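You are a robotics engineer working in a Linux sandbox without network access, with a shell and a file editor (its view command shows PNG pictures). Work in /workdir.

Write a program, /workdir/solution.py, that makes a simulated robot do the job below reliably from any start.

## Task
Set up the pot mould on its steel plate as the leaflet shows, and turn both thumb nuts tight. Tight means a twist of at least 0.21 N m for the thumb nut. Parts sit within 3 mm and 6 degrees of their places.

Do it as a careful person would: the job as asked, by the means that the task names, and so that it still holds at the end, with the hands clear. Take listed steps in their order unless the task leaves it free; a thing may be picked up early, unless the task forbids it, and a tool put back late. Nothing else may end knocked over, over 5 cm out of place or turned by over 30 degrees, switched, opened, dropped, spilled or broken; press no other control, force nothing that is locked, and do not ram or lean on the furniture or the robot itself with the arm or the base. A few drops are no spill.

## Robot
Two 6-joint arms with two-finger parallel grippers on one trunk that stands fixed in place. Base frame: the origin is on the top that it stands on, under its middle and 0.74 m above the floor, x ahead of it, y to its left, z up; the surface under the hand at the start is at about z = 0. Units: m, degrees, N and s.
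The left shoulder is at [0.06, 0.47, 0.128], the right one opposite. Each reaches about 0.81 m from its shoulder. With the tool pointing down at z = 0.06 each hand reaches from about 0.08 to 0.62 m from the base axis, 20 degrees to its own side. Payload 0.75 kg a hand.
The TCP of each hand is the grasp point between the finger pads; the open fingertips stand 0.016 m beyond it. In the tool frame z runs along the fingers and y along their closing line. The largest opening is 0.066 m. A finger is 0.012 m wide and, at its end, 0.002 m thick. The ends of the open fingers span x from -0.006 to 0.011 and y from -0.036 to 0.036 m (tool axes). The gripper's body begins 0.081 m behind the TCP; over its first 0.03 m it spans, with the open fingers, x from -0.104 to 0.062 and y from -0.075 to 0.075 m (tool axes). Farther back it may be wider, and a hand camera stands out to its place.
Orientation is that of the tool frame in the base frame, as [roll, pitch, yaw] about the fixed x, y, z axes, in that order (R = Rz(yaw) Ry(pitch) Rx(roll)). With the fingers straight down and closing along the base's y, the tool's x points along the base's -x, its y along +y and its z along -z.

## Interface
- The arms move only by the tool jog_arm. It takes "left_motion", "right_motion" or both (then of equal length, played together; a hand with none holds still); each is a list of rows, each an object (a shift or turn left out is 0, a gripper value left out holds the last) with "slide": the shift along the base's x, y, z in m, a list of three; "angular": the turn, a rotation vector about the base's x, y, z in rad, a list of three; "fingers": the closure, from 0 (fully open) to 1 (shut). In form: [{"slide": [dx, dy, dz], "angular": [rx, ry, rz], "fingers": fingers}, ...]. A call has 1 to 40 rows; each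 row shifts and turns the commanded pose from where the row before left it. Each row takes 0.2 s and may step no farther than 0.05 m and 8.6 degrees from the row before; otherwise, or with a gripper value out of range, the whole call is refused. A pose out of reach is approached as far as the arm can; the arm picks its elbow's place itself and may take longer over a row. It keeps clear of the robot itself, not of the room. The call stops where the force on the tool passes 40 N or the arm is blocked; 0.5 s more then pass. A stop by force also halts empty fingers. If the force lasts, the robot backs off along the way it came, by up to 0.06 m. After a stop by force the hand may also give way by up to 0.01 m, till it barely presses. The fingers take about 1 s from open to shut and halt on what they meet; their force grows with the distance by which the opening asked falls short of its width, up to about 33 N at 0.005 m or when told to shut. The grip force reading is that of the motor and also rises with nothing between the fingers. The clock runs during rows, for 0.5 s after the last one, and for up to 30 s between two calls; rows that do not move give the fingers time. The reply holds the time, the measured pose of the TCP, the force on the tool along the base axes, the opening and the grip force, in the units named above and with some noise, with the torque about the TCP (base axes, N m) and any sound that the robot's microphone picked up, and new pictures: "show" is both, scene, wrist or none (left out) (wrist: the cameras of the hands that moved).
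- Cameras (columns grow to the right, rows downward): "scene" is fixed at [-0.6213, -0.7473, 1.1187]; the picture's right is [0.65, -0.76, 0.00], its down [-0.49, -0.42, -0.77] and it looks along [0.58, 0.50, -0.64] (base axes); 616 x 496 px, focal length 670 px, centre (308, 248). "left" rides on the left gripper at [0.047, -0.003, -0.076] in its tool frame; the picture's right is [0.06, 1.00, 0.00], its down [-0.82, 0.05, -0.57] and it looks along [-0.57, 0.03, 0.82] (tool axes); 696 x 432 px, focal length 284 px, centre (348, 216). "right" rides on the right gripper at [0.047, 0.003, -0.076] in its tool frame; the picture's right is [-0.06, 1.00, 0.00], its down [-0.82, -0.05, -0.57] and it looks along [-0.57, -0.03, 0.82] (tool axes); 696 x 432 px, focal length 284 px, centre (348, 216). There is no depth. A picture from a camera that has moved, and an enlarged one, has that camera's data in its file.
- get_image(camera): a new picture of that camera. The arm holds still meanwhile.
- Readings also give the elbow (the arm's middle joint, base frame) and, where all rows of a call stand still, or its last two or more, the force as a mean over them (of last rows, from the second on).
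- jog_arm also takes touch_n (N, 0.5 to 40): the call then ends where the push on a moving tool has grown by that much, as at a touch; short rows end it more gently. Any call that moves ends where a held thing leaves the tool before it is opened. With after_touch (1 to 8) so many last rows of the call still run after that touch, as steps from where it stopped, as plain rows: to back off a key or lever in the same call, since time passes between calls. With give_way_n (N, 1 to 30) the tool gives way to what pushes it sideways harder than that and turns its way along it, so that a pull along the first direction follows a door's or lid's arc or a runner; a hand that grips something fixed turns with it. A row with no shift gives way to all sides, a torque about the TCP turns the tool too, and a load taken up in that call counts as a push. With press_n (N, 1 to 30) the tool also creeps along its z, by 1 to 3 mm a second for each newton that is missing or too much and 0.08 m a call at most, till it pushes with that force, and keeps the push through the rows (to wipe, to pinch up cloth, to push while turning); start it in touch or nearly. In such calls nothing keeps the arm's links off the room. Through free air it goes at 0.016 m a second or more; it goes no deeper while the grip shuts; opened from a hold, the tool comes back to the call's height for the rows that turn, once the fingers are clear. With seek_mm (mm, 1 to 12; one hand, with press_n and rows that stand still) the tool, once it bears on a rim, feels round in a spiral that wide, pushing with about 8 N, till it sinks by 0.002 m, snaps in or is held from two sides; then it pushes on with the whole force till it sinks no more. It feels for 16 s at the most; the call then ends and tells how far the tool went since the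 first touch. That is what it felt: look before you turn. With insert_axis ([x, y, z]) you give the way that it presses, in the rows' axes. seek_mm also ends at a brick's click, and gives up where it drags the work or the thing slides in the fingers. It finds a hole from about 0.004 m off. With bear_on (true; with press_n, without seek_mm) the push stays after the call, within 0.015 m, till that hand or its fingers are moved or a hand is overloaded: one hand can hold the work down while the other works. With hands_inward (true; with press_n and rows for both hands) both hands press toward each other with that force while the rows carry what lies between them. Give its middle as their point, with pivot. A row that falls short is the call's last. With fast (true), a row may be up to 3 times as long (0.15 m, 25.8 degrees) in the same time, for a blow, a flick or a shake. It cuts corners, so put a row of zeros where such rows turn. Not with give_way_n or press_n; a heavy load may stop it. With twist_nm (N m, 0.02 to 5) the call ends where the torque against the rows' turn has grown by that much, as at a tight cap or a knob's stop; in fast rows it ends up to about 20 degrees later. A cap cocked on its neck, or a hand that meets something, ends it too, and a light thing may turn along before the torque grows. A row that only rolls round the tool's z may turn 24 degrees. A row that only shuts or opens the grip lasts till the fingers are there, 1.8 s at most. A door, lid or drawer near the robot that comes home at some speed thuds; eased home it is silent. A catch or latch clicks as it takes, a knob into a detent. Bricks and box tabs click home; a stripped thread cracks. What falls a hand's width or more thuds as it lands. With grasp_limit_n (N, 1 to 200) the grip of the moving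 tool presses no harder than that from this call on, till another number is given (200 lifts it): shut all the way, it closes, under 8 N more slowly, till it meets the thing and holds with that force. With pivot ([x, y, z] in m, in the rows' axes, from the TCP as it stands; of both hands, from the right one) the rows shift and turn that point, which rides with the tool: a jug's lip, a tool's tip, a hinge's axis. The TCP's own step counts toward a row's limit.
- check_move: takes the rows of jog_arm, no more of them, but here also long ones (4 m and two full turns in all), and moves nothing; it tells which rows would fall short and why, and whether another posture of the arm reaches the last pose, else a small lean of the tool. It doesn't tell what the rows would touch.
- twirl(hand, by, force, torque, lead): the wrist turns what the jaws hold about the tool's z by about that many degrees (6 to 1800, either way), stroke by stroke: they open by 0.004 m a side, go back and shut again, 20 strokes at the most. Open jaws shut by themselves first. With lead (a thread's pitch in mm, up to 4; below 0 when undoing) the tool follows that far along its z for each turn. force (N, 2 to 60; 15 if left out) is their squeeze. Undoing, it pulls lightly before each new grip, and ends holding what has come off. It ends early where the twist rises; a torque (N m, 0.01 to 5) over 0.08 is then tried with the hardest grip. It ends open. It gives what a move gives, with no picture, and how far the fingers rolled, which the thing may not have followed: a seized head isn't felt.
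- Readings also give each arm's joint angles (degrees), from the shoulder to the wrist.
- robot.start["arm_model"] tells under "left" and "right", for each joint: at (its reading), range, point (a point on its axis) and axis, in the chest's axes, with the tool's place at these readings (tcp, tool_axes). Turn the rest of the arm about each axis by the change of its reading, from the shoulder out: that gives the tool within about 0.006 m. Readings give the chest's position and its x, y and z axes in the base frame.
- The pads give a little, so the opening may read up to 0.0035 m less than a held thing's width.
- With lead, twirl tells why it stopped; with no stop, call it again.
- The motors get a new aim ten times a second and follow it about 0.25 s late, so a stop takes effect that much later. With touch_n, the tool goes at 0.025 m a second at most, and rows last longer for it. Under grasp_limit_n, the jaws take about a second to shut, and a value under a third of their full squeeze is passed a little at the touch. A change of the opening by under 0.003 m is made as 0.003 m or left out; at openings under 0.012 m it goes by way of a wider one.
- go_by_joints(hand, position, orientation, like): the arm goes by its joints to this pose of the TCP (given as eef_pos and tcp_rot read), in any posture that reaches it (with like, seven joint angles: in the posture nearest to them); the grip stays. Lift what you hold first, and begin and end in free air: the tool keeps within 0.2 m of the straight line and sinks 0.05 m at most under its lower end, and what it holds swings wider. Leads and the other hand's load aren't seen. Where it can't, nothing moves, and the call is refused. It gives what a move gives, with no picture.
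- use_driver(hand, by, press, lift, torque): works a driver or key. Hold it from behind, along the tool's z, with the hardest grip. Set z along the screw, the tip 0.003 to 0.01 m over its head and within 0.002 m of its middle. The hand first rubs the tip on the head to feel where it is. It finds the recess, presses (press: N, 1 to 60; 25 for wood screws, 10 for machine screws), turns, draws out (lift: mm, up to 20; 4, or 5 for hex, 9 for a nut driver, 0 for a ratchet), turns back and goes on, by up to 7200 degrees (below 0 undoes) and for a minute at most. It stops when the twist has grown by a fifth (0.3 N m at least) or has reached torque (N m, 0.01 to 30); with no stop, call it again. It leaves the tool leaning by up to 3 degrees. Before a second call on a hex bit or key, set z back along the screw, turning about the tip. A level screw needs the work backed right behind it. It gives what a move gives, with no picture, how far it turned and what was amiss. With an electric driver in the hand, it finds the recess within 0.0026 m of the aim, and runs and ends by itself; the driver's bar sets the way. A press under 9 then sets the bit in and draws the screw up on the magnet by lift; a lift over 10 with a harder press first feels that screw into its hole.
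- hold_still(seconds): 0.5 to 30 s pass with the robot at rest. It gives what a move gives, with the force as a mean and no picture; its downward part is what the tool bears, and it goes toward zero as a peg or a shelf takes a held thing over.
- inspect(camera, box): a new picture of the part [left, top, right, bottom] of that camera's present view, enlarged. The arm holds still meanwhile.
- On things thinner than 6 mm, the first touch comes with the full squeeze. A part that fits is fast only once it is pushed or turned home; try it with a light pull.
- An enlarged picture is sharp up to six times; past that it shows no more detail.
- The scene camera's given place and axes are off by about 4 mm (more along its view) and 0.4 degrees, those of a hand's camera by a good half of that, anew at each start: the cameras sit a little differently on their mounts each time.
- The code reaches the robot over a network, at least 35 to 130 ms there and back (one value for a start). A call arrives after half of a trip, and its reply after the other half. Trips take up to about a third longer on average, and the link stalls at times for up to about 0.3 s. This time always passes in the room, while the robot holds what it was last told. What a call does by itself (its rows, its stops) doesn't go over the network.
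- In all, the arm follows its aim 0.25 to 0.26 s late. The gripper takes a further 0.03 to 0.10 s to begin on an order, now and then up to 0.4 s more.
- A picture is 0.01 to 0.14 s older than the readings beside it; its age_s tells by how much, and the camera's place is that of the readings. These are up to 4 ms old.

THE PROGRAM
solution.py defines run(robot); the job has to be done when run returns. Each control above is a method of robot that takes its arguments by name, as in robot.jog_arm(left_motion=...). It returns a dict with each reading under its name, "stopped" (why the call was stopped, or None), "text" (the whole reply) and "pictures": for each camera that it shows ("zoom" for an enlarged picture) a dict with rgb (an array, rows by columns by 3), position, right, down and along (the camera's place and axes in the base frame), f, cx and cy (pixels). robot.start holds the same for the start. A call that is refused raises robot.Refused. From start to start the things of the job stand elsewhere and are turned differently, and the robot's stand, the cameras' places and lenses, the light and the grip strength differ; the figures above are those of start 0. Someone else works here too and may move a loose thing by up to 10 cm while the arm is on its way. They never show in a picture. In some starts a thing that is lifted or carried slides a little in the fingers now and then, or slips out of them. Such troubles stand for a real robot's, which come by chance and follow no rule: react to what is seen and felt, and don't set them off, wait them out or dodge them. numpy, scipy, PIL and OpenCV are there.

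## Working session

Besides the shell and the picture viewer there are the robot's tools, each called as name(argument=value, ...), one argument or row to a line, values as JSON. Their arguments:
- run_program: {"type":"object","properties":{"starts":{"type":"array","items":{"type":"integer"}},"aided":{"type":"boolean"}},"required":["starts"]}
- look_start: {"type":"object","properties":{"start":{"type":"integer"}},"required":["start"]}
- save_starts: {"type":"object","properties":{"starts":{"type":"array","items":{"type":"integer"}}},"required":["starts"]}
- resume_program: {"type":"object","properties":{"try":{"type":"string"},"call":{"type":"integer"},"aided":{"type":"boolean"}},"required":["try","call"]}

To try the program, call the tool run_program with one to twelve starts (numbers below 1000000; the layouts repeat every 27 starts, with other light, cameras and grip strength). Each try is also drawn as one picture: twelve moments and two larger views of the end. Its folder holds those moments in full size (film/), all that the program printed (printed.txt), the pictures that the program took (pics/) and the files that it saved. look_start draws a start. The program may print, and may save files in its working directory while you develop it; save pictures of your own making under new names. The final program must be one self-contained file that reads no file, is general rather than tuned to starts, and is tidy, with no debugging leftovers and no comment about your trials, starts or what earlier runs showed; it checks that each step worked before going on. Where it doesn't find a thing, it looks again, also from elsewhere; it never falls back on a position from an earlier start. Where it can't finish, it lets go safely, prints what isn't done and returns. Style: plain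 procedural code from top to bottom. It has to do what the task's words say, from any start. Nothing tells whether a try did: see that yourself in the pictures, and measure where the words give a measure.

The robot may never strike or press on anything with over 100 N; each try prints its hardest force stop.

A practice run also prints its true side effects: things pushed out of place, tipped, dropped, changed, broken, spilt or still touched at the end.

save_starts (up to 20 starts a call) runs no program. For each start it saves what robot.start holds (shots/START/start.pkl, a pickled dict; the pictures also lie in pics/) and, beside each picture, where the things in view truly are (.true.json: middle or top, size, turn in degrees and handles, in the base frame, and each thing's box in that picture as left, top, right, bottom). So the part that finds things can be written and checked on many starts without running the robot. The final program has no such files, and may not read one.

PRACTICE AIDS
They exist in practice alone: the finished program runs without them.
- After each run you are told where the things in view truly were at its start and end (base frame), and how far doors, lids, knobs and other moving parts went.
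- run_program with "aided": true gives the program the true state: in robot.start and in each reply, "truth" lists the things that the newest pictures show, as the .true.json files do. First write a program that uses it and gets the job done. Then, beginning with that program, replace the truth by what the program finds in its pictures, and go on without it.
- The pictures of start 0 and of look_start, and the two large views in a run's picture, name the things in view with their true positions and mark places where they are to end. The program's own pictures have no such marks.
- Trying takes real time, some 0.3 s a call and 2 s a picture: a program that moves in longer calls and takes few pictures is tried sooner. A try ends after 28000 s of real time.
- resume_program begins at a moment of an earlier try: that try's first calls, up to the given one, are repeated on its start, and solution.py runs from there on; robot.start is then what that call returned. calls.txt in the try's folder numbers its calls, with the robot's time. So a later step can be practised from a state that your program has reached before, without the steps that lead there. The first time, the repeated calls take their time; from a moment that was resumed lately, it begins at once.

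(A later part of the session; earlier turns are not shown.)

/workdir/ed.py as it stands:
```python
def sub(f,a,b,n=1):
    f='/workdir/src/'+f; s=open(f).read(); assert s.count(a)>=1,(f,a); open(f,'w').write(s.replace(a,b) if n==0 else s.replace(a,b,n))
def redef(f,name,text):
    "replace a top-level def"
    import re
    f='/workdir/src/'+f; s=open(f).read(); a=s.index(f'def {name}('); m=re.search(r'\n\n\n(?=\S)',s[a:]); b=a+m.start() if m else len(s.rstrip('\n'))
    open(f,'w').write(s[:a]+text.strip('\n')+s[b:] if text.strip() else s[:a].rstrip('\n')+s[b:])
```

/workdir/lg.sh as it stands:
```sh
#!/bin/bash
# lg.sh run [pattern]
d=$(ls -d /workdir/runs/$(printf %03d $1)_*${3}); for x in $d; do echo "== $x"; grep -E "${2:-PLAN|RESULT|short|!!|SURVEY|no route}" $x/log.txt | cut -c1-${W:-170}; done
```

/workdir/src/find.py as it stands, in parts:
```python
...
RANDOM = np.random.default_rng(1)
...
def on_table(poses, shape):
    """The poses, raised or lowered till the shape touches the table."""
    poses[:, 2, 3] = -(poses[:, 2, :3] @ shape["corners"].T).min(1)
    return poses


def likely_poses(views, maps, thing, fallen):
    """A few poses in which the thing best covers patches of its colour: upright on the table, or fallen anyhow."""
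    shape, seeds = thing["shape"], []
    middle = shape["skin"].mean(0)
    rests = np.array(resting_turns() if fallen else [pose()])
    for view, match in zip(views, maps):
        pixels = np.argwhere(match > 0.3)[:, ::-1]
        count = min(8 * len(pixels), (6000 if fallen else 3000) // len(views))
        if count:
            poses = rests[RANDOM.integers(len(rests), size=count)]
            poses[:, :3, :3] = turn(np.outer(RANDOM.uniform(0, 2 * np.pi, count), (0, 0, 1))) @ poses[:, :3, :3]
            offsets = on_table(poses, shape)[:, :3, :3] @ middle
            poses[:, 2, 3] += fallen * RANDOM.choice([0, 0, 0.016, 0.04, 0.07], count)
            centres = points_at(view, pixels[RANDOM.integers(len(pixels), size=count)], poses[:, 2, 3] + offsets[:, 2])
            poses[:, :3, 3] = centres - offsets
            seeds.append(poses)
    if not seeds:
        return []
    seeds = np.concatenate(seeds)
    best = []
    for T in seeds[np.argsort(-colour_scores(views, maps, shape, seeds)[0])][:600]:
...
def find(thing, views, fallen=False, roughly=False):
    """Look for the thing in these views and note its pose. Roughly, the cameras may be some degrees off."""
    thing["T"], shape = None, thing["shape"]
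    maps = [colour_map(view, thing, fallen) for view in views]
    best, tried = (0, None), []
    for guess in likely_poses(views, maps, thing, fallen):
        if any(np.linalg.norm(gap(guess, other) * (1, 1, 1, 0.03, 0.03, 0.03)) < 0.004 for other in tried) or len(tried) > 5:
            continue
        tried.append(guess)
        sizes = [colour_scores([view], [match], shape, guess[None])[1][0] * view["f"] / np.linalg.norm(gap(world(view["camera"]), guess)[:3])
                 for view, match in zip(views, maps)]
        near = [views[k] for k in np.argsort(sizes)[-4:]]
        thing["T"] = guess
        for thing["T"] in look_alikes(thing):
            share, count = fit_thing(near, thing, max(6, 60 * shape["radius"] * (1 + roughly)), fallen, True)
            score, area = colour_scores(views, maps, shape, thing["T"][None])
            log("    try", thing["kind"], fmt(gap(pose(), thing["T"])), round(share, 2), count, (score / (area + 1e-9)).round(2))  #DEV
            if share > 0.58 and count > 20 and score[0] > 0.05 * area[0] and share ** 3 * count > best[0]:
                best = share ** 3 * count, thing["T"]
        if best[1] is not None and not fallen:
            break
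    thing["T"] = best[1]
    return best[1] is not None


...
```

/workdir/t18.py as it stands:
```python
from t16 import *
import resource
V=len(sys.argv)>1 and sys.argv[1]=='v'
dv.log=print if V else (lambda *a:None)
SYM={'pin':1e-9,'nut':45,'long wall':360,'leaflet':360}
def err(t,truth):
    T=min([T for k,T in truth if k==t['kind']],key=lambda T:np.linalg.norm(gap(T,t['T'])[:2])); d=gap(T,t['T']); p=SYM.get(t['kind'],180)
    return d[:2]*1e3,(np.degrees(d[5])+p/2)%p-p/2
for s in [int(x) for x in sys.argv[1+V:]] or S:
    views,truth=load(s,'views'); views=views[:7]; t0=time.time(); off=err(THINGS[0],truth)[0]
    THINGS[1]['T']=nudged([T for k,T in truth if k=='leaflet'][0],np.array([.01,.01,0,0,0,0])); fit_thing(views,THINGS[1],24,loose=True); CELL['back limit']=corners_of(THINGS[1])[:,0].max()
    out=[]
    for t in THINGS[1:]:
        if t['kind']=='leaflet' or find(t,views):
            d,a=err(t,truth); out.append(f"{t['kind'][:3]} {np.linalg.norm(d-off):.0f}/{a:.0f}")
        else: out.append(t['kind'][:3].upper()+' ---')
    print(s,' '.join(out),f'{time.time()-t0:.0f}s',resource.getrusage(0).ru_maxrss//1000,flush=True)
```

```bash
cd /workdir && python3 - <<'E'
from ed import *
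sub('find.py','''            offsets = on_table(poses, shape)[:, :3, :3] @ middle
''','''            offsets = (on_table(poses, shape)[:, :3, :3] @ RANDOM.choice(shape["skin"], count)[..., None])[..., 0]
''')
sub('find.py','share > 0.58 and count > 20 and score[0] > 0.05 * area[0]','share > 0.45 + 4 / (count + 1) and score[0] > 0.05 * area[0]')
sub('find.py','(6000 if fallen else 3000) // len(views)','(9000 if fallen else 6000) // len(views)')
E
export OMP_NUM_THREADS=1; (python3 t18.py 0 1 2 12 14  > v/o1 &  python3 t18.py 17 20 22 > v/o2; wait); cat v/o1 v/o2; W=175 ./lg.sh 17 "PLAN|RESULT|short|!!|held at" | sed 's/^k[0-9]* //; s/k[0-9]* //g' | head -90
```

```text
0 lea 2/0 col 1/0 cor 2/0 end 1/0 end 3/0 bar 11/1 hol 3/0 lon 2/1 lon 11/0 pin 1/-0 pin 1/-0 nut 4/3 nut 1/9 8s 232
1 lea 5/1 col 3/1 cor 4/0 end 2/0 end 4/1 bar 2/0 hol 7/0 lon 2/-178 lon 3/1 pin 1/0 pin 2/-0 nut 1/-8 nut 3/-3 7s 247
2 lea 2/-0 col 2/0 cor 1/-1 end 2/0 end 6/0 bar 4/0 hol 3/0 lon 4/-0 lon 7/0 pin 2/0 pin 2/0 nut 2/2 NUT --- 7s 254
12 lea 2/1 col 2/-0 cor 5/0 end 2/0 end 8/0 bar 2/0 hol 2/0 lon 2/0 lon 3/-0 pin 2/-0 pin 4/-0 nut 2/-11 nut 2/-12 8s 258
14 lea 5/0 col 2/1 cor 2/1 end 2/-0 end 3/1 bar 1/1 hol 4/-0 lon 5/1 lon 4/1 pin 4/0 pin 3/0 nut 2/1 nut 4/-4 8s 258
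17 lea 5/0 col 1/0 cor 2/-0 end 1/-1 end 3/-1 bar 2/0 hol 3/0 lon 1/3 lon 4/0 pin 2/0 pin 3/-0 nut 4/-5 nut 2/-3 7s 237
20 lea 10/0 col 1/-1 cor 1/-1 end 3/-1 end 3/-0 bar 3/-1 hol 2/-0 lon 4/-0 lon 4/-1 pin 6/0 pin 5/0 nut 4/-12 nut 4/-1 7s 244
22 lea 7/-0 col 2/0 cor 3/0 end 10/0 end 1/-0 bar 2/-1 hol 2/0 lon 15/-180 lon 4/-180 pin 2/-0 pin 1/0 nut 2/-1 nut 2/-0 8s 245
== /workdir/runs/017_start1
[59] PLAN core right seated tilt 0 cost 0.1 [ 0.098 -0.195  0.   ] [ 0.381 -0.049  0.01 ]
[67] PLAN core right seated tilt 0 cost 0.1 [ 0.091 -0.195  0.   ] [ 0.381 -0.049  0.01 ]
[122]   short -0.2
[124]   held at   0.0  -0.1   0.2 / -0.4   0.1  -0.1
[132]   RESULT core True True  -0.1   0.0   0.0 / -0.1   0.1  -0.0 TRUE mould core [0.39, -0.051, 0.033] yaw 93.0 tilt 0 [0.01, 0.056]
[132] PLAN long wall right seated tilt 0 cost 0.1 [0.218 0.018 0.   ] [ 0.335 -0.052  0.01 ]
[139] PLAN long wall right seated tilt 0 cost 0.1 [0.209 0.024 0.   ] [ 0.335 -0.052  0.01 ]
[145] PLAN long wall right seated tilt 0 cost 0.1 [0.208 0.018 0.   ] [ 0.335 -0.052  0.01 ]
[232]   short 0.2
[233]   held at   0.1   0.7   0.3 /  0.5  -0.1   0.1
[242]   RESULT long wall True True   0.5   0.8   0.5 /  0.6  -0.3  -0.0 TRUE long wall [0.342, -0.054, 0.041] yaw -86.0 tilt 0 [0.01, 0.072]
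[242] PLAN long wall left seated tilt 28 cost 2.1 [0.23  0.206 0.   ] [ 0.428 -0.045  0.01 ]
[252] PLAN long wall left seated tilt 28 cost 2.1 [0.222 0.207 0.   ] [ 0.428 -0.045  0.01 ]
[313]   short 0.1
[314]   held at  -0.3  -0.2   0.6 /  0.2  -0.4   0.1
[324]   RESULT long wall True True  -0.8  -0.0   0.8 / -0.3  -0.1   0.0 TRUE long wall [0.438, -0.048, 0.041] yaw 94.0 tilt 0 [0.01, 0.072]
[324] PLAN end wall left seated tilt 10 cost 0.5 [0.338 0.337 0.   ] [0.377 0.017 0.01 ]
[336] PLAN end wall left seated tilt 10 cost 0.5 [0.33  0.344 0.   ] [0.377 0.017 0.01 ]
[405]   short 0.5
[406]   held at  -0.5  -1.0   1.6 /  0.1   0.2   0.3
[416]   RESULT end wall True True   1.1  -1.5   0.5 / -1.1   0.0   0.1 TRUE end wall [0.386, 0.016, 0.041] yaw -177.0 tilt 0 [0.01, 0.072]
[416] PLAN end wall left transfer tilt 0 cost 2.7 [0.29  0.199 0.   ] [0.225 0.01  0.   ]
== /workdir/runs/017_start12
[60] PLAN core right seated tilt 0 cost 0.2 [ 0.029 -0.233  0.   ] [ 0.4   -0.082  0.01 ]
[71] PLAN core right seated tilt 0 cost 0.2 [ 0.034 -0.236  0.   ] [ 0.4   -0.082  0.01 ]
[129]   short -0.1
[130]   held at  -0.2  -0.1   0.3 /  0.2  -0.0   0.1
[138]   RESULT core True True  -0.2  -0.2  -0.0 / -0.1   0.0   0.1 TRUE mould core [0.396, -0.082, 0.033] yaw 2.0 tilt 0 [0.01, 0.056]
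[138] PLAN long wall left transfer tilt 0 cost 2.6 [0.194 0.229 0.   ] [0.19 0.01 0.  ]
[188]   short 0.0
[189]   held at   0.6  -0.9   0.1 /  0.1  -0.4  -0.2
[198]   RESULT long wall True True   0.4   0.1   0.1 /  0.2  -0.3  -0.3 TRUE long wall [0.189, 0.011, 0.031] yaw 89.0 tilt 0 [0.0, 0.062]
[198] PLAN long wall right seated tilt 0 cost 0.1 [0.19 0.01 0.  ] [ 0.401 -0.129  0.01 ]
[303]   short 0.2
[304]   held at   0.7   1.4   0.3 /  0.1  -0.0  -0.0
[313]   RESULT long wall True False   0.7   2.1   0.5 /  0.7  -0.1  -0.0 TRUE long wall [0.398, -0.129, 0.041] yaw 2.0 tilt 0 [0.01, 0.072]
[313] PLAN long wall right seated tilt 0 cost 1.0 [ 0.402 -0.127  0.01 ] [ 0.401 -0.129  0.01 ]
[376]   short 0.3
[377]   held at  -0.2   0.9   0.5 /  0.3  -0.0  -0.2
[386]   RESULT long wall True True  -0.2   1.7   0.3 /  0.7   0.1  -0.1 TRUE long wall [0.397, -0.129, 0.041] yaw 1.0 tilt 0 [0.01, 0.072]
[386] PLAN long wall left seated tilt 36 cost 3.8 [0.06  0.346 0.   ] [ 0.398 -0.036  0.01 ]
[406]   !! left 9 ["left hand out of reach, approached as far as the arm can: row 7 (row 7: the arm would meet the robot's body; short by 0.005 m and 0.0 degrees)"]
[407]   !! left 8 ["left hand out of reach, approached as far as the arm can: row 3 (row 3: the arm would meet the robot's body; short by 0.004 m and 1.0 degrees)"]
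[408]   !! left 8 ["left hand out of reach, approached as far as the arm can: row 3 (row 3: the arm would meet the robot's body; short by 0.003 m and 1.0 degrees)"]
[410]   !! left 8 ["left hand out of reach, approached as far as the arm can: row 4 (row 4: the arm would meet the robot's body; short by 0.006 m and 1.0 degrees)"]
[411]   !! left 8 ["left hand out of reach, approached as far as the arm can: row 4 (row 4: the arm would meet the robot's body; short by 0.005 m and 1.0 degrees)"]
[412]   !! left 8 ["left hand out of reach, approached as far as the arm can: row 4 (row 4: the arm would meet the robot's body; short by 0.005 m and 1.0 degrees)"]
[414]   !! left 8 ["left hand out of reach, approached as far as the arm can: row 4 (row 4: the arm would meet the robot's body; short by 0.006 m and 1.0 degrees)"]
[414]   !! left 12 ["left hand out of reach, approached as far as the arm can: row 1 (row 1: the arm would meet the robot's body; short by 0.006 m and 1.0 degrees)"]
[420] PLAN long wall left transfer tilt 44 cost 8.4 [0.064 0.347 0.   ] [ 0.19 -0.06  0.  ]
[435]   !! left 9 ["left hand out of reach, approached as far as the arm can: row 8 (row 8: the arm would meet the robot's body; short by 0.005 m and 0.0 degrees)"]
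[437]   !! left 9 ["left hand out of reach, approached as far as the arm can: row 7 (row 7: the arm would meet the robot's body; short by 0.005 m and 0.0 degrees)"]
[439]   !! left 8 ["left hand out of reach, approached as far as the arm can: row 6 (row 6: the arm would meet the robot's body; short by 0.005 m and 0.0 degrees)"]
[441]   !! left 9 ["left hand out of reach, approached as far as the arm can: row 7 (row 7: the arm would meet the robot's body; short by 0.004 m and 0.0 degrees)"]
[442]   !! left 9 ["left hand out of reach, approached as far as the arm can: row 5 (row 5: the arm would meet the robot's body; short by 0.006 m and 1.0 degrees)"]
[444]   !! left 8 ["left hand out of reach, approached as far as the arm can: row 7 (row 7: the arm would meet the robot's body; short by 0.005 m and 0.0 degrees)"]
[446]   !! left 9 ["left hand out of reach, approached as far as the arm can: row 5 (row 5: the arm would meet the robot's body; short by 0.006 m and 1.0 degrees)"]
[447]   !! left 13 ["left hand out of reach, approached as far as the arm can: row 3 (row 3: the arm would meet the robot's body; short by 0.004 m and 0.0 degrees)"]
[452] PLAN long wall left transfer tilt 44 cost 8.4 [0.064 0.346 0.   ] [ 0.19 -0.06  0.  ]
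[468]   !! left 9 ["left hand out of reach, approached as far as the arm can: row 5 (row 5: the arm would meet the robot's body; short by 0.003 m and 1.0 degrees)"]
[469]   !! left 8 ["left hand out of reach, approached as far as the arm can: row 6 (row 6: the arm would meet the robot's body; short by 0.005 m and 0.0 degrees)"]
[471]   !! left 9 ["left hand out of reach, approached as far as the arm can: row 7 (row 7: the arm would meet the robot's body; short by 0.004 m and 0.0 degrees)"]
[473]   !! left 9 ["left hand out of reach, approached as far as the arm can: row 7 (row 7: the arm would meet the robot's body; short by 0.005 m and 0.0 degrees)"]
[475]   !! left 9 ["left hand out of reach, approached as far as the arm can: row 7 (row 7: the arm would meet the robot's body; short by 0.004 m and 0.0 degrees)"]
[477]   !! left 9 ["left hand out of reach, approached as far as the arm can: row 7 (row 7: the arm would meet the robot's body; short by 0.005 m and 0.0 degrees)"]
[479]   !! left 9 ["left hand out of reach, approached as far as the arm can: row 7 (row 7: the arm would meet the robot's body; short by 0.005 m and 0.0 degrees)"]
[480]   !! left 12 ["left hand out of reach, approached as far as the arm can: row 2 (row 2: the arm would meet the robot's body; short by 0.003 m and 0.0 degrees)"]
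[486] PLAN long wall left transfer tilt 44 cost 8.4 [0.064 0.346 0.   ] [ 0.19 -0.06  0.  ]
[498]   !! left 4 ["left hand out of reach, approached as far as the arm can: row 3 (row 3: the arm would meet the robot's body; short by 0.006 m and 0.0 degrees)"]
[499]   !! left 7 ["left hand out of reach, approached as far as the arm can: row 1 (row 1: the arm would meet the robot's body; short by 0.006 m and 1.0 degrees)"]
[500]   !! left 7 ["left hand out of reach, approached as far as the arm can: row 3 (row 3: the arm would meet the robot's body; short by 0.008 m and 2.0 degrees)"]
[502]   !! left 8 ["left hand out of reach, approached as far as the arm can: row 6 (row 6: the arm would meet the robot's body; short by 0.004 m and 0.0 degrees)"]
[504]   !! left 9 ["left hand out of reach, approached as far as the arm can: row 7 (row 7: the arm would meet the robot's body; short by 0.005 m and 0.0 degrees)"]
[506]   !! left 9 ["left hand out of reach, approached as far as the arm can: row 7 (row 7: the arm would meet the robot's body; short by 0.005 m and 0.0 degrees)"]
[508]   !! left 9 ["left hand out of reach, approached as far as the arm can: row 7 (row 7: the arm would meet the robot's body; short by 0.004 m and 0.0 degrees)"]
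[510]   !! left 8 ["left hand out of reach, approached as far as the arm can: row 6 (row 6: the arm would meet the robot's body; short by 0.005 m and 0.0 degrees)"]
[511]   !! left 12 ["left hand out of reach, approached as far as the arm can: row 3 (row 3: the arm would meet the robot's body; short by 0.004 m and 0.0 degrees)"]
[516] PLAN long wall left transfer tilt 44 cost 8.4 [0.064 0.346 0.   ] [ 0.19 -0.06  0.  ]
[529]   !! left 4 ["left hand out of reach, approached as far as the arm can: row 3 (row 3: the arm would meet the robot's body; short by 0.003 m and 0.0 degrees)"]
[531]   !! left 9 ["left hand out of reach, approached as far as the arm can: row 7 (row 7: the arm would meet the robot's body; short by 0.004 m and 0.0 degrees)"]
[533]   !! left 9 ["left hand out of reach, approached as far as the arm can: row 8 (row 8: the arm would meet the robot's body; short by 0.005 m and 0.0 degrees)"]
[535]   !! left 9 ["left hand out of reach, approached as far as the arm can: row 8 (row 8: the arm would meet the robot's body; short by 0.005 m and 0.0 degrees)"]
[537]   !! left 9 ["left hand out of reach, approached as far as the arm can: row 7 (row 7: the arm would meet the robot's body; short by 0.003 m and 0.0 degrees)"]
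[539]   !! left 9 ["left hand out of reach, approached as far as the arm can: row 8 (row 8: the arm would meet the robot's body; short by 0.005 m and 0.0 degrees)"]
[541]   !! left 9 ["left hand out of reach, approached as far as the arm can: row 7 (row 7: the arm would meet the robot's body; short by 0.004 m and 0.0 degrees)"]
[543]   !! left 9 ["left hand out of reach, approached as far as the arm can: row 7 (row 7: the arm would meet the robot's body; short by 0.004 m and 0.0 degrees)"]
[544]   !! left 13 ["left hand out of reach, approached as far as the arm can: row 3 (row 3: the arm would meet the robot's body; short by 0.003 m and 0.0 degrees)"]
[550] PLAN long wall left transfer tilt 44 cost 8.4 [0.064 0.346 0.   ] [ 0.19 -0.06  0.  ]
[562]   !! left 4 ["left hand out of reach, approached as far as the arm can: row 3 (row 3: the arm would meet the robot's body; short by 0.003 m and 0.0 degrees)"]
```

```bash
cd /workdir && ls && wc -l src/*.py && cat build.sh
```

```text
__pycache__
build.sh
caldims.py
cols.pkl
cols2.pkl
cols3.pkl
dims.pkl
dv.py
ed.py
hands.pkl
lg.sh
mont.py
pics
poses.pkl
runs
shots
solution.py
src
start0
t1.py
t10.py
t11.py
t12.py
t13.py
t14.py
t15.py
t16.py
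t17.py
t18.py
t19.py
t2.py
t20.py
t3.py
t4.py
t5.py
t6.py
t7.py
t8.py
t9.py
v
    19 src/aid.py
   152 src/arm.py
    46 src/dev.py
    34 src/dev0.py
    19 src/e1.py
    17 src/e2.py
    31 src/e3.py
    22 src/e4.py
    32 src/e5.py
     6 src/e6.py
    33 src/e7.py
    21 src/e8.py
     9 src/e9.py
   232 src/find.py
   195 src/fit.py
   141 src/geom.py
    10 src/head.py
   346 src/job.py
    36 src/kin.py
   131 src/plan.py
   153 src/room.py
   178 src/see.py
    82 src/shapes.py
    49 src/survey.py
  1994 total
#!/bin/bash
# build.sh dev|final|eN [runs/NNN_startS call]
cd /workdir/src
ALL="head.py geom.py fit.py shapes.py kin.py arm.py room.py plan.py see.py find.py survey.py job.py"
case $1 in
 dev) cat $ALL dev.py > ../solution.py;;
 final) python3 - $ALL > ../solution.py <<'P'
import sys
print("\n\n\n".join("".join(l for l in open(f) if not l.rstrip().endswith("#DEV")).strip("\n") for f in sys.argv[1:]))
P
 ;;
 *) cat $ALL dev.py $1.py > ../solution.py;;
esac
[ -n "$2" ] && echo "RESUME=('$2',$3)" >> ../solution.py
python3 -m py_compile ../solution.py
```

```bash
cd /workdir && cat src/head.py src/geom.py src/shapes.py
```

```text
import itertools

import cv2
import numpy as np
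from scipy.optimize import least_squares
from scipy.spatial import ConvexHull
from scipy.spatial.transform import Rotation

MM = 0.001

# ---------------------------------------------------------------- poses

def pose(p=(0, 0, 0), R=None):
    T = np.eye(4)
    T[:3, 3] = p
    if R is not None:
        T[:3, :3] = R
    return T


def turn(vector):
    return Rotation.from_rotvec(vector).as_matrix()


def spin(axis, degrees):
    """The pose that turns about the x, y or z axis."""
    return pose(R=turn(np.eye(3)["xyz".index(axis)] * np.radians(degrees)))


def flat(x, y, yaw, z=0.0):
    return pose((x, y, z)) @ spin("z", yaw)


def inv(T):
    return pose(-T[:3, :3].T @ T[:3, 3], T[:3, :3].T)


def carry(T, points):
    return np.asarray(points) @ T[:3, :3].T + T[:3, 3]


def carry_all(poses, points):
    return points @ poses[:, :3, :3].transpose(0, 2, 1) + poses[:, None, :3, 3]


def gap(A, B):
    """Shift and rotation vector that lead from pose A to pose B."""
    return np.r_[B[:3, 3] - A[:3, 3], Rotation.from_matrix(B[:3, :3] @ A[:3, :3].T).as_rotvec()]


def nudged(T, d):
    return pose(T[:3, 3] + d[:3], turn(d[3:]) @ T[:3, :3])


def lifted(T, height):
    return pose(T[:3, 3] + (0, 0, height), T[:3, :3])


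def yaw_of(T):
    return np.degrees(np.arctan2(T[1, 0], T[0, 0]))


def lean_of(T):
    return np.degrees(np.arccos(np.clip(T[2, 2], -1, 1)))


def spread(mm, degrees):
    """Six standard deviations, from one or three values each for the shift and the turn."""
    return np.r_[np.ones(3) * mm * MM, np.radians(np.ones(3) * degrees)]


# ---------------------------------------------------------------- shapes (given in mm)

def solid(lower, upper, round_sided=False):
    """The convex solid between two polygons."""
    lower, upper = np.array(lower, float) * MM, np.array(upper, float) * MM
    corners = np.r_[lower, upper]
    hull = ConvexHull(corners)
    planes = hull.equations[np.unique(hull.equations.round(6), axis=0, return_index=True)[1]]
    edges = [(a, b) for ring in (lower, upper) for a, b in zip(ring, np.roll(ring, 1, 0))]
    return {"corners": corners, "planes": planes, "edges": [] if round_sided else edges + list(zip(lower, upper)),
            "facets": corners[hull.simplices], "normals": hull.equations[:, :3]}


def block(x0, x1, y0, y1, z0, z1, inset=0.0):
    def ring(z, d):
        return [(x0 + d, y0 + d, z), (x1 - d, y0 + d, z), (x1 - d, y1 - d, z), (x0 + d, y1 - d, z)]
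    return solid(ring(z0, 0), ring(z1, inset))


def chamfered(x0, x1, y0, y1, z0, z1, chamfer):
    return [block(x0, x1, y0, y1, z0, z1 - chamfer), block(x0, x1, y0, y1, z1 - chamfer, z1, chamfer)]


def circle(x, radius, z, count, phase=0.0):
    a = np.arange(count) * 2 * np.pi / count + phase
    return np.c_[x + radius * np.cos(a), radius * np.sin(a), np.full(count, float(z))]


def inside(shape, points, margin=0.0):
    depth = points @ shape["planes"][:, :3].T + shape["planes"][:, 3]
    return (np.maximum.reduceat(depth, shape["firsts"], 1) < margin).any(1)


def skin_of(shape, solids, count=120):
    """Points spread evenly over the outer faces, and their normals, each as long as the area that it stands for."""
    facets, normals = (np.concatenate([s[key] for s in solids]) for key in ("facets", "normals"))
    areas = np.cumsum(np.linalg.norm(np.cross(facets[:, 1] - facets[:, 0], facets[:, 2] - facets[:, 0]), axis=1) / 2)
    which = np.searchsorted(areas, (np.arange(count) + 0.5) / count * areas[-1])
    u = np.outer(np.arange(count) + 0.5, (0.7549, 0.5698)) % 1
    u = np.where(u.sum(1, keepdims=True) > 1, 1 - u, u)
    points = np.einsum("nk,nki->ni", np.c_[u, 1 - u.sum(1)], facets[which])
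    outer = ~inside(shape, points + 0.1 * MM * normals[which])
    return points[outer], normals[which][outer] * areas[-1] / count


def make_shape(solids, rods=(), rings=(), lines=(), pitch=1.5, painted=slice(None)):
    """A shape: its solids, and points with tangents along its creases, rims and drawn lines.

    A rod is (x, radius, z0, z1), a ring (x, radius, z), both upright on the x axis.
    painted picks the solids that have the thing's colour."""
    solids = list(solids) + [solid(circle(x, r, z0, 10), circle(x, r, z1, 10), True) for x, r, z0, z1 in rods]
    shape = {"planes": np.concatenate([s["planes"] for s in solids]),
             "firsts": np.cumsum([0] + [len(s["planes"]) for s in solids[:-1]]),
             "corners": np.concatenate([s["corners"] for s in solids]),
             "rods": np.array(rods, float).reshape(-1, 4) * MM}
    shape["skin"], shape["faces"] = skin_of(shape, solids[painted])
    points, tangents = [np.zeros((0, 3))], [np.zeros((0, 3))]
    around = circle(0, 0.05 * MM, 0, 32, 0.05)
    segments = [(a, b, True) for s in solids for a, b in s["edges"]]
    for a, b, crease in segments + [(np.array(a) * MM, np.array(b) * MM, False) for a, b in lines]:
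        length = np.linalg.norm(b - a)
        count = int(length / (pitch * MM) + 0.6)
        along = (b - a) / length
        p = a + np.outer((np.arange(count) + 0.5) / max(count, 1), b - a)
        if crease and count:
            across = np.linalg.svd(along[None])[2][1:]
            filled = inside(shape, (p[:, None] + around[:, :2] @ across).reshape(-1, 3)).reshape(count, -1).sum(1)
            p = p[(abs(filled - 16) > 1) & (filled < 31)]
        points.append(p)
        tangents.append(np.tile(along, (len(p), 1)))
    for x, radius, z in rings:
        count = int(np.clip(radius * 5, 16, 48))
        points.append(circle(x, radius, z, count) * MM)
        tangents.append(circle(0, 1, 0, count, np.pi / 2))
    points, tangents = np.concatenate(points), np.concatenate(tangents)
    once = np.sort(np.unique(np.round(points / MM + 0.013, 1), axis=0, return_index=True)[1])
    shape["points"], shape["tangents"] = points[once], tangents[once]
    low, high = shape["corners"].min(0), shape["corners"].max(0)
    shape["middle"], shape["radius"] = (low + high) / 2, np.linalg.norm(high - low) / 2
    return shape
# ---------------------------------------------------------------- the parts and the hands
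# A part's origin is the middle of its foot; x runs along it. A long wall's grooves face +y.

def plate_shape():
    solids = [block(-130, 130, -80, 80, 0, 10), block(-130, -79, -80, 80, 10, 16), block(79, 130, -80, 80, 10, 16),
              block(-79, 79, 53, 80, 10, 16), block(-79, 79, -80, -53, 10, 16)]
    rods, rings = [], []
    for s in (-1, 1):
        rods += [(40 * s, 4, 10, 18), (108 * s, 8, 16, 72), (108 * s, 3.9, 72, 101)]
        rings += [(40 * s, 4, 10), (40 * s, 2, 22), (108 * s, 8, 16), (108 * s, 8, 72), (108 * s, 3, 102)]
    return make_shape(solids, rods, rings, painted=slice(5))


def long_wall_shape():
    solids = chamfered(-78, 78, -6, 2, 0, 62, 2.0) + [block(-50, 50, -10, -6, 23, 29)]
    for x0, x1 in ((-78, -71.5), (-60.6, 60.6), (71.5, 78)):
        solids += chamfered(x0, x1, 0, 6, 0, 62, 1.0)
    return make_shape(solids)


def collar_shape():
    return make_shape([block(-86.6, 86.6, 52.7, 60.6, 0, 12), block(-86.6, 86.6, -60.6, -52.7, 0, 12),
                       block(78.7, 86.6, -52.7, 52.7, 0, 12), block(-86.6, -78.7, -52.7, 52.7, 0, 12),
                       block(-12, 12, 60.6, 84.6, 0, 12), block(-12, 12, -84.6, -60.6, 0, 12)])


def on_board(x, up):
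    """A point of the leaflet's leaning face."""
    return x, -96.5 + up * np.sin(np.radians(28)), 3 + up * np.cos(np.radians(28))


def leaflet_shape():
    solids = [solid([on_board(-210, 0), on_board(210, 0), (210, 96.5, 3), (-210, 96.5, 3)],
                    [on_board(-210, 297), on_board(210, 297), (210, 48, 265), (-210, 48, 265)], True)]
    lines = [(on_board(-210, up), on_board(210, up)) for up in (0, 96, 182, 268, 297)]
    lines += [(on_board(x, 0), on_board(x, 297)) for x in (-210, 210)]
    lines += [(on_board(x, up), on_board(x, 268)) for x, up in ((-100, 96), (0, 10), (100, 96))]
    return make_shape(solids, lines=lines, pitch=4)


def fixture_shape():
    """The camera mast and the arms' feet."""
    solids = [solid(circle(0, 55, 0, 10), circle(0, 55, 85, 10), True),
              solid(circle(0, 30, 85, 8), circle(-170, 30, 550, 8), True), block(-210, -40, -60, 60, 550, 740)]
    for y in (-470, 470):
        solids += [solid(circle(60, radius, 0, 8) + (0, y, 0), circle(60, radius, top, 8) + (0, y, 0), True)
                   for radius, top in ((108, 22), (75, 165))] + [block(-140, 0, y - 60, y + 60, 0, 50)]
    return make_shape(solids, pitch=1000)


def finger_shape(s):
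    """One finger in the tool frame, with its face at y = 0 and its back toward s."""
    def ring(x0, x1, y0, y1, z):
        return [(x0, s * y0, z), (x1, s * y0, z), (x1, s * y1, z), (x0, s * y1, z)]
    solids = [solid(ring(-1.5, 9.5, -0.3, 2, 16), ring(-24, 23, 3, 24, -42), True),
              solid(ring(-24, 27, 2, 26, -42), ring(-30, 33, 2, 28, -56), True),
              solid(ring(-30, 33, 2, 28, -56), ring(-30, 27, 2, 28, -81), True)]
    lines = [((9, 0, 15.6), (-0.95, 0, 15.55)), ((-0.95, 0, 15.55), (-19.1, s * 5.06, -34)),
             ((9, s * 1.24, 15.6), (17.5, s * 16.2, -24))]
    return make_shape(solids, lines=lines)


SHAPES = {
    "plate": plate_shape(),
    "core": make_shape([block(-54, 54, -28, 28, 0, 46)], rings=[(-26, 5.7, 46), (26, 5.7, 46)]),
    "long wall": long_wall_shape(),
    "end wall": make_shape(chamfered(-43.6, 43.6, -5, 5, 0, 62, 1.5)),
    "collar": collar_shape(),
    "bar": make_shape([block(-122, 122, -13, 13, 0, 14)],
                      rings=[(-108, 4.5, 14), (108, 4.5, 14), (-26, 5.4, 14), (26, 5.4, 14)]),
    "pin": make_shape([], rods=[(0, 5, 2, 45), (0, 8.9, 45, 59.5)], rings=[(0, 8.9, 45), (0, 8.8, 59.8)],
                      painted=slice(1, 2)),
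    "nut": make_shape([solid(circle(0, 16, 6, 8), circle(0, 16, 18, 8))], rings=[(0, 4.2, 18)]),
    "holder": make_shape([block(-50, 50, -18, 18, 0, 22)], rings=[(-26, 6, 22), (26, 6, 22)]),
    "leaflet": leaflet_shape(),
}
FINGERS = {-1: finger_shape(-1), 1: finger_shape(1)}
FIXTURES = fixture_shape()
UPPER_ARM_SHAPE = make_shape([block(-22, 22, -54, 54, 0, 322), block(22, 85, -54, 54, 275, 322)], pitch=1000)
FOREARM_SHAPE = make_shape([block(-28, 28, -50, 50, -28, 200), block(-36, 36, -45, 45, 200, 330)], pitch=1000)
HAND_SHAPE = make_shape([block(-36, 36, -75, 75, -130, -81), block(-36, 36, -42, 42, -220, -130),
                         block(-104, -36, -26, 26, -145, -81), block(36, 62, -15, 15, -111, -81)], pitch=1000)
```

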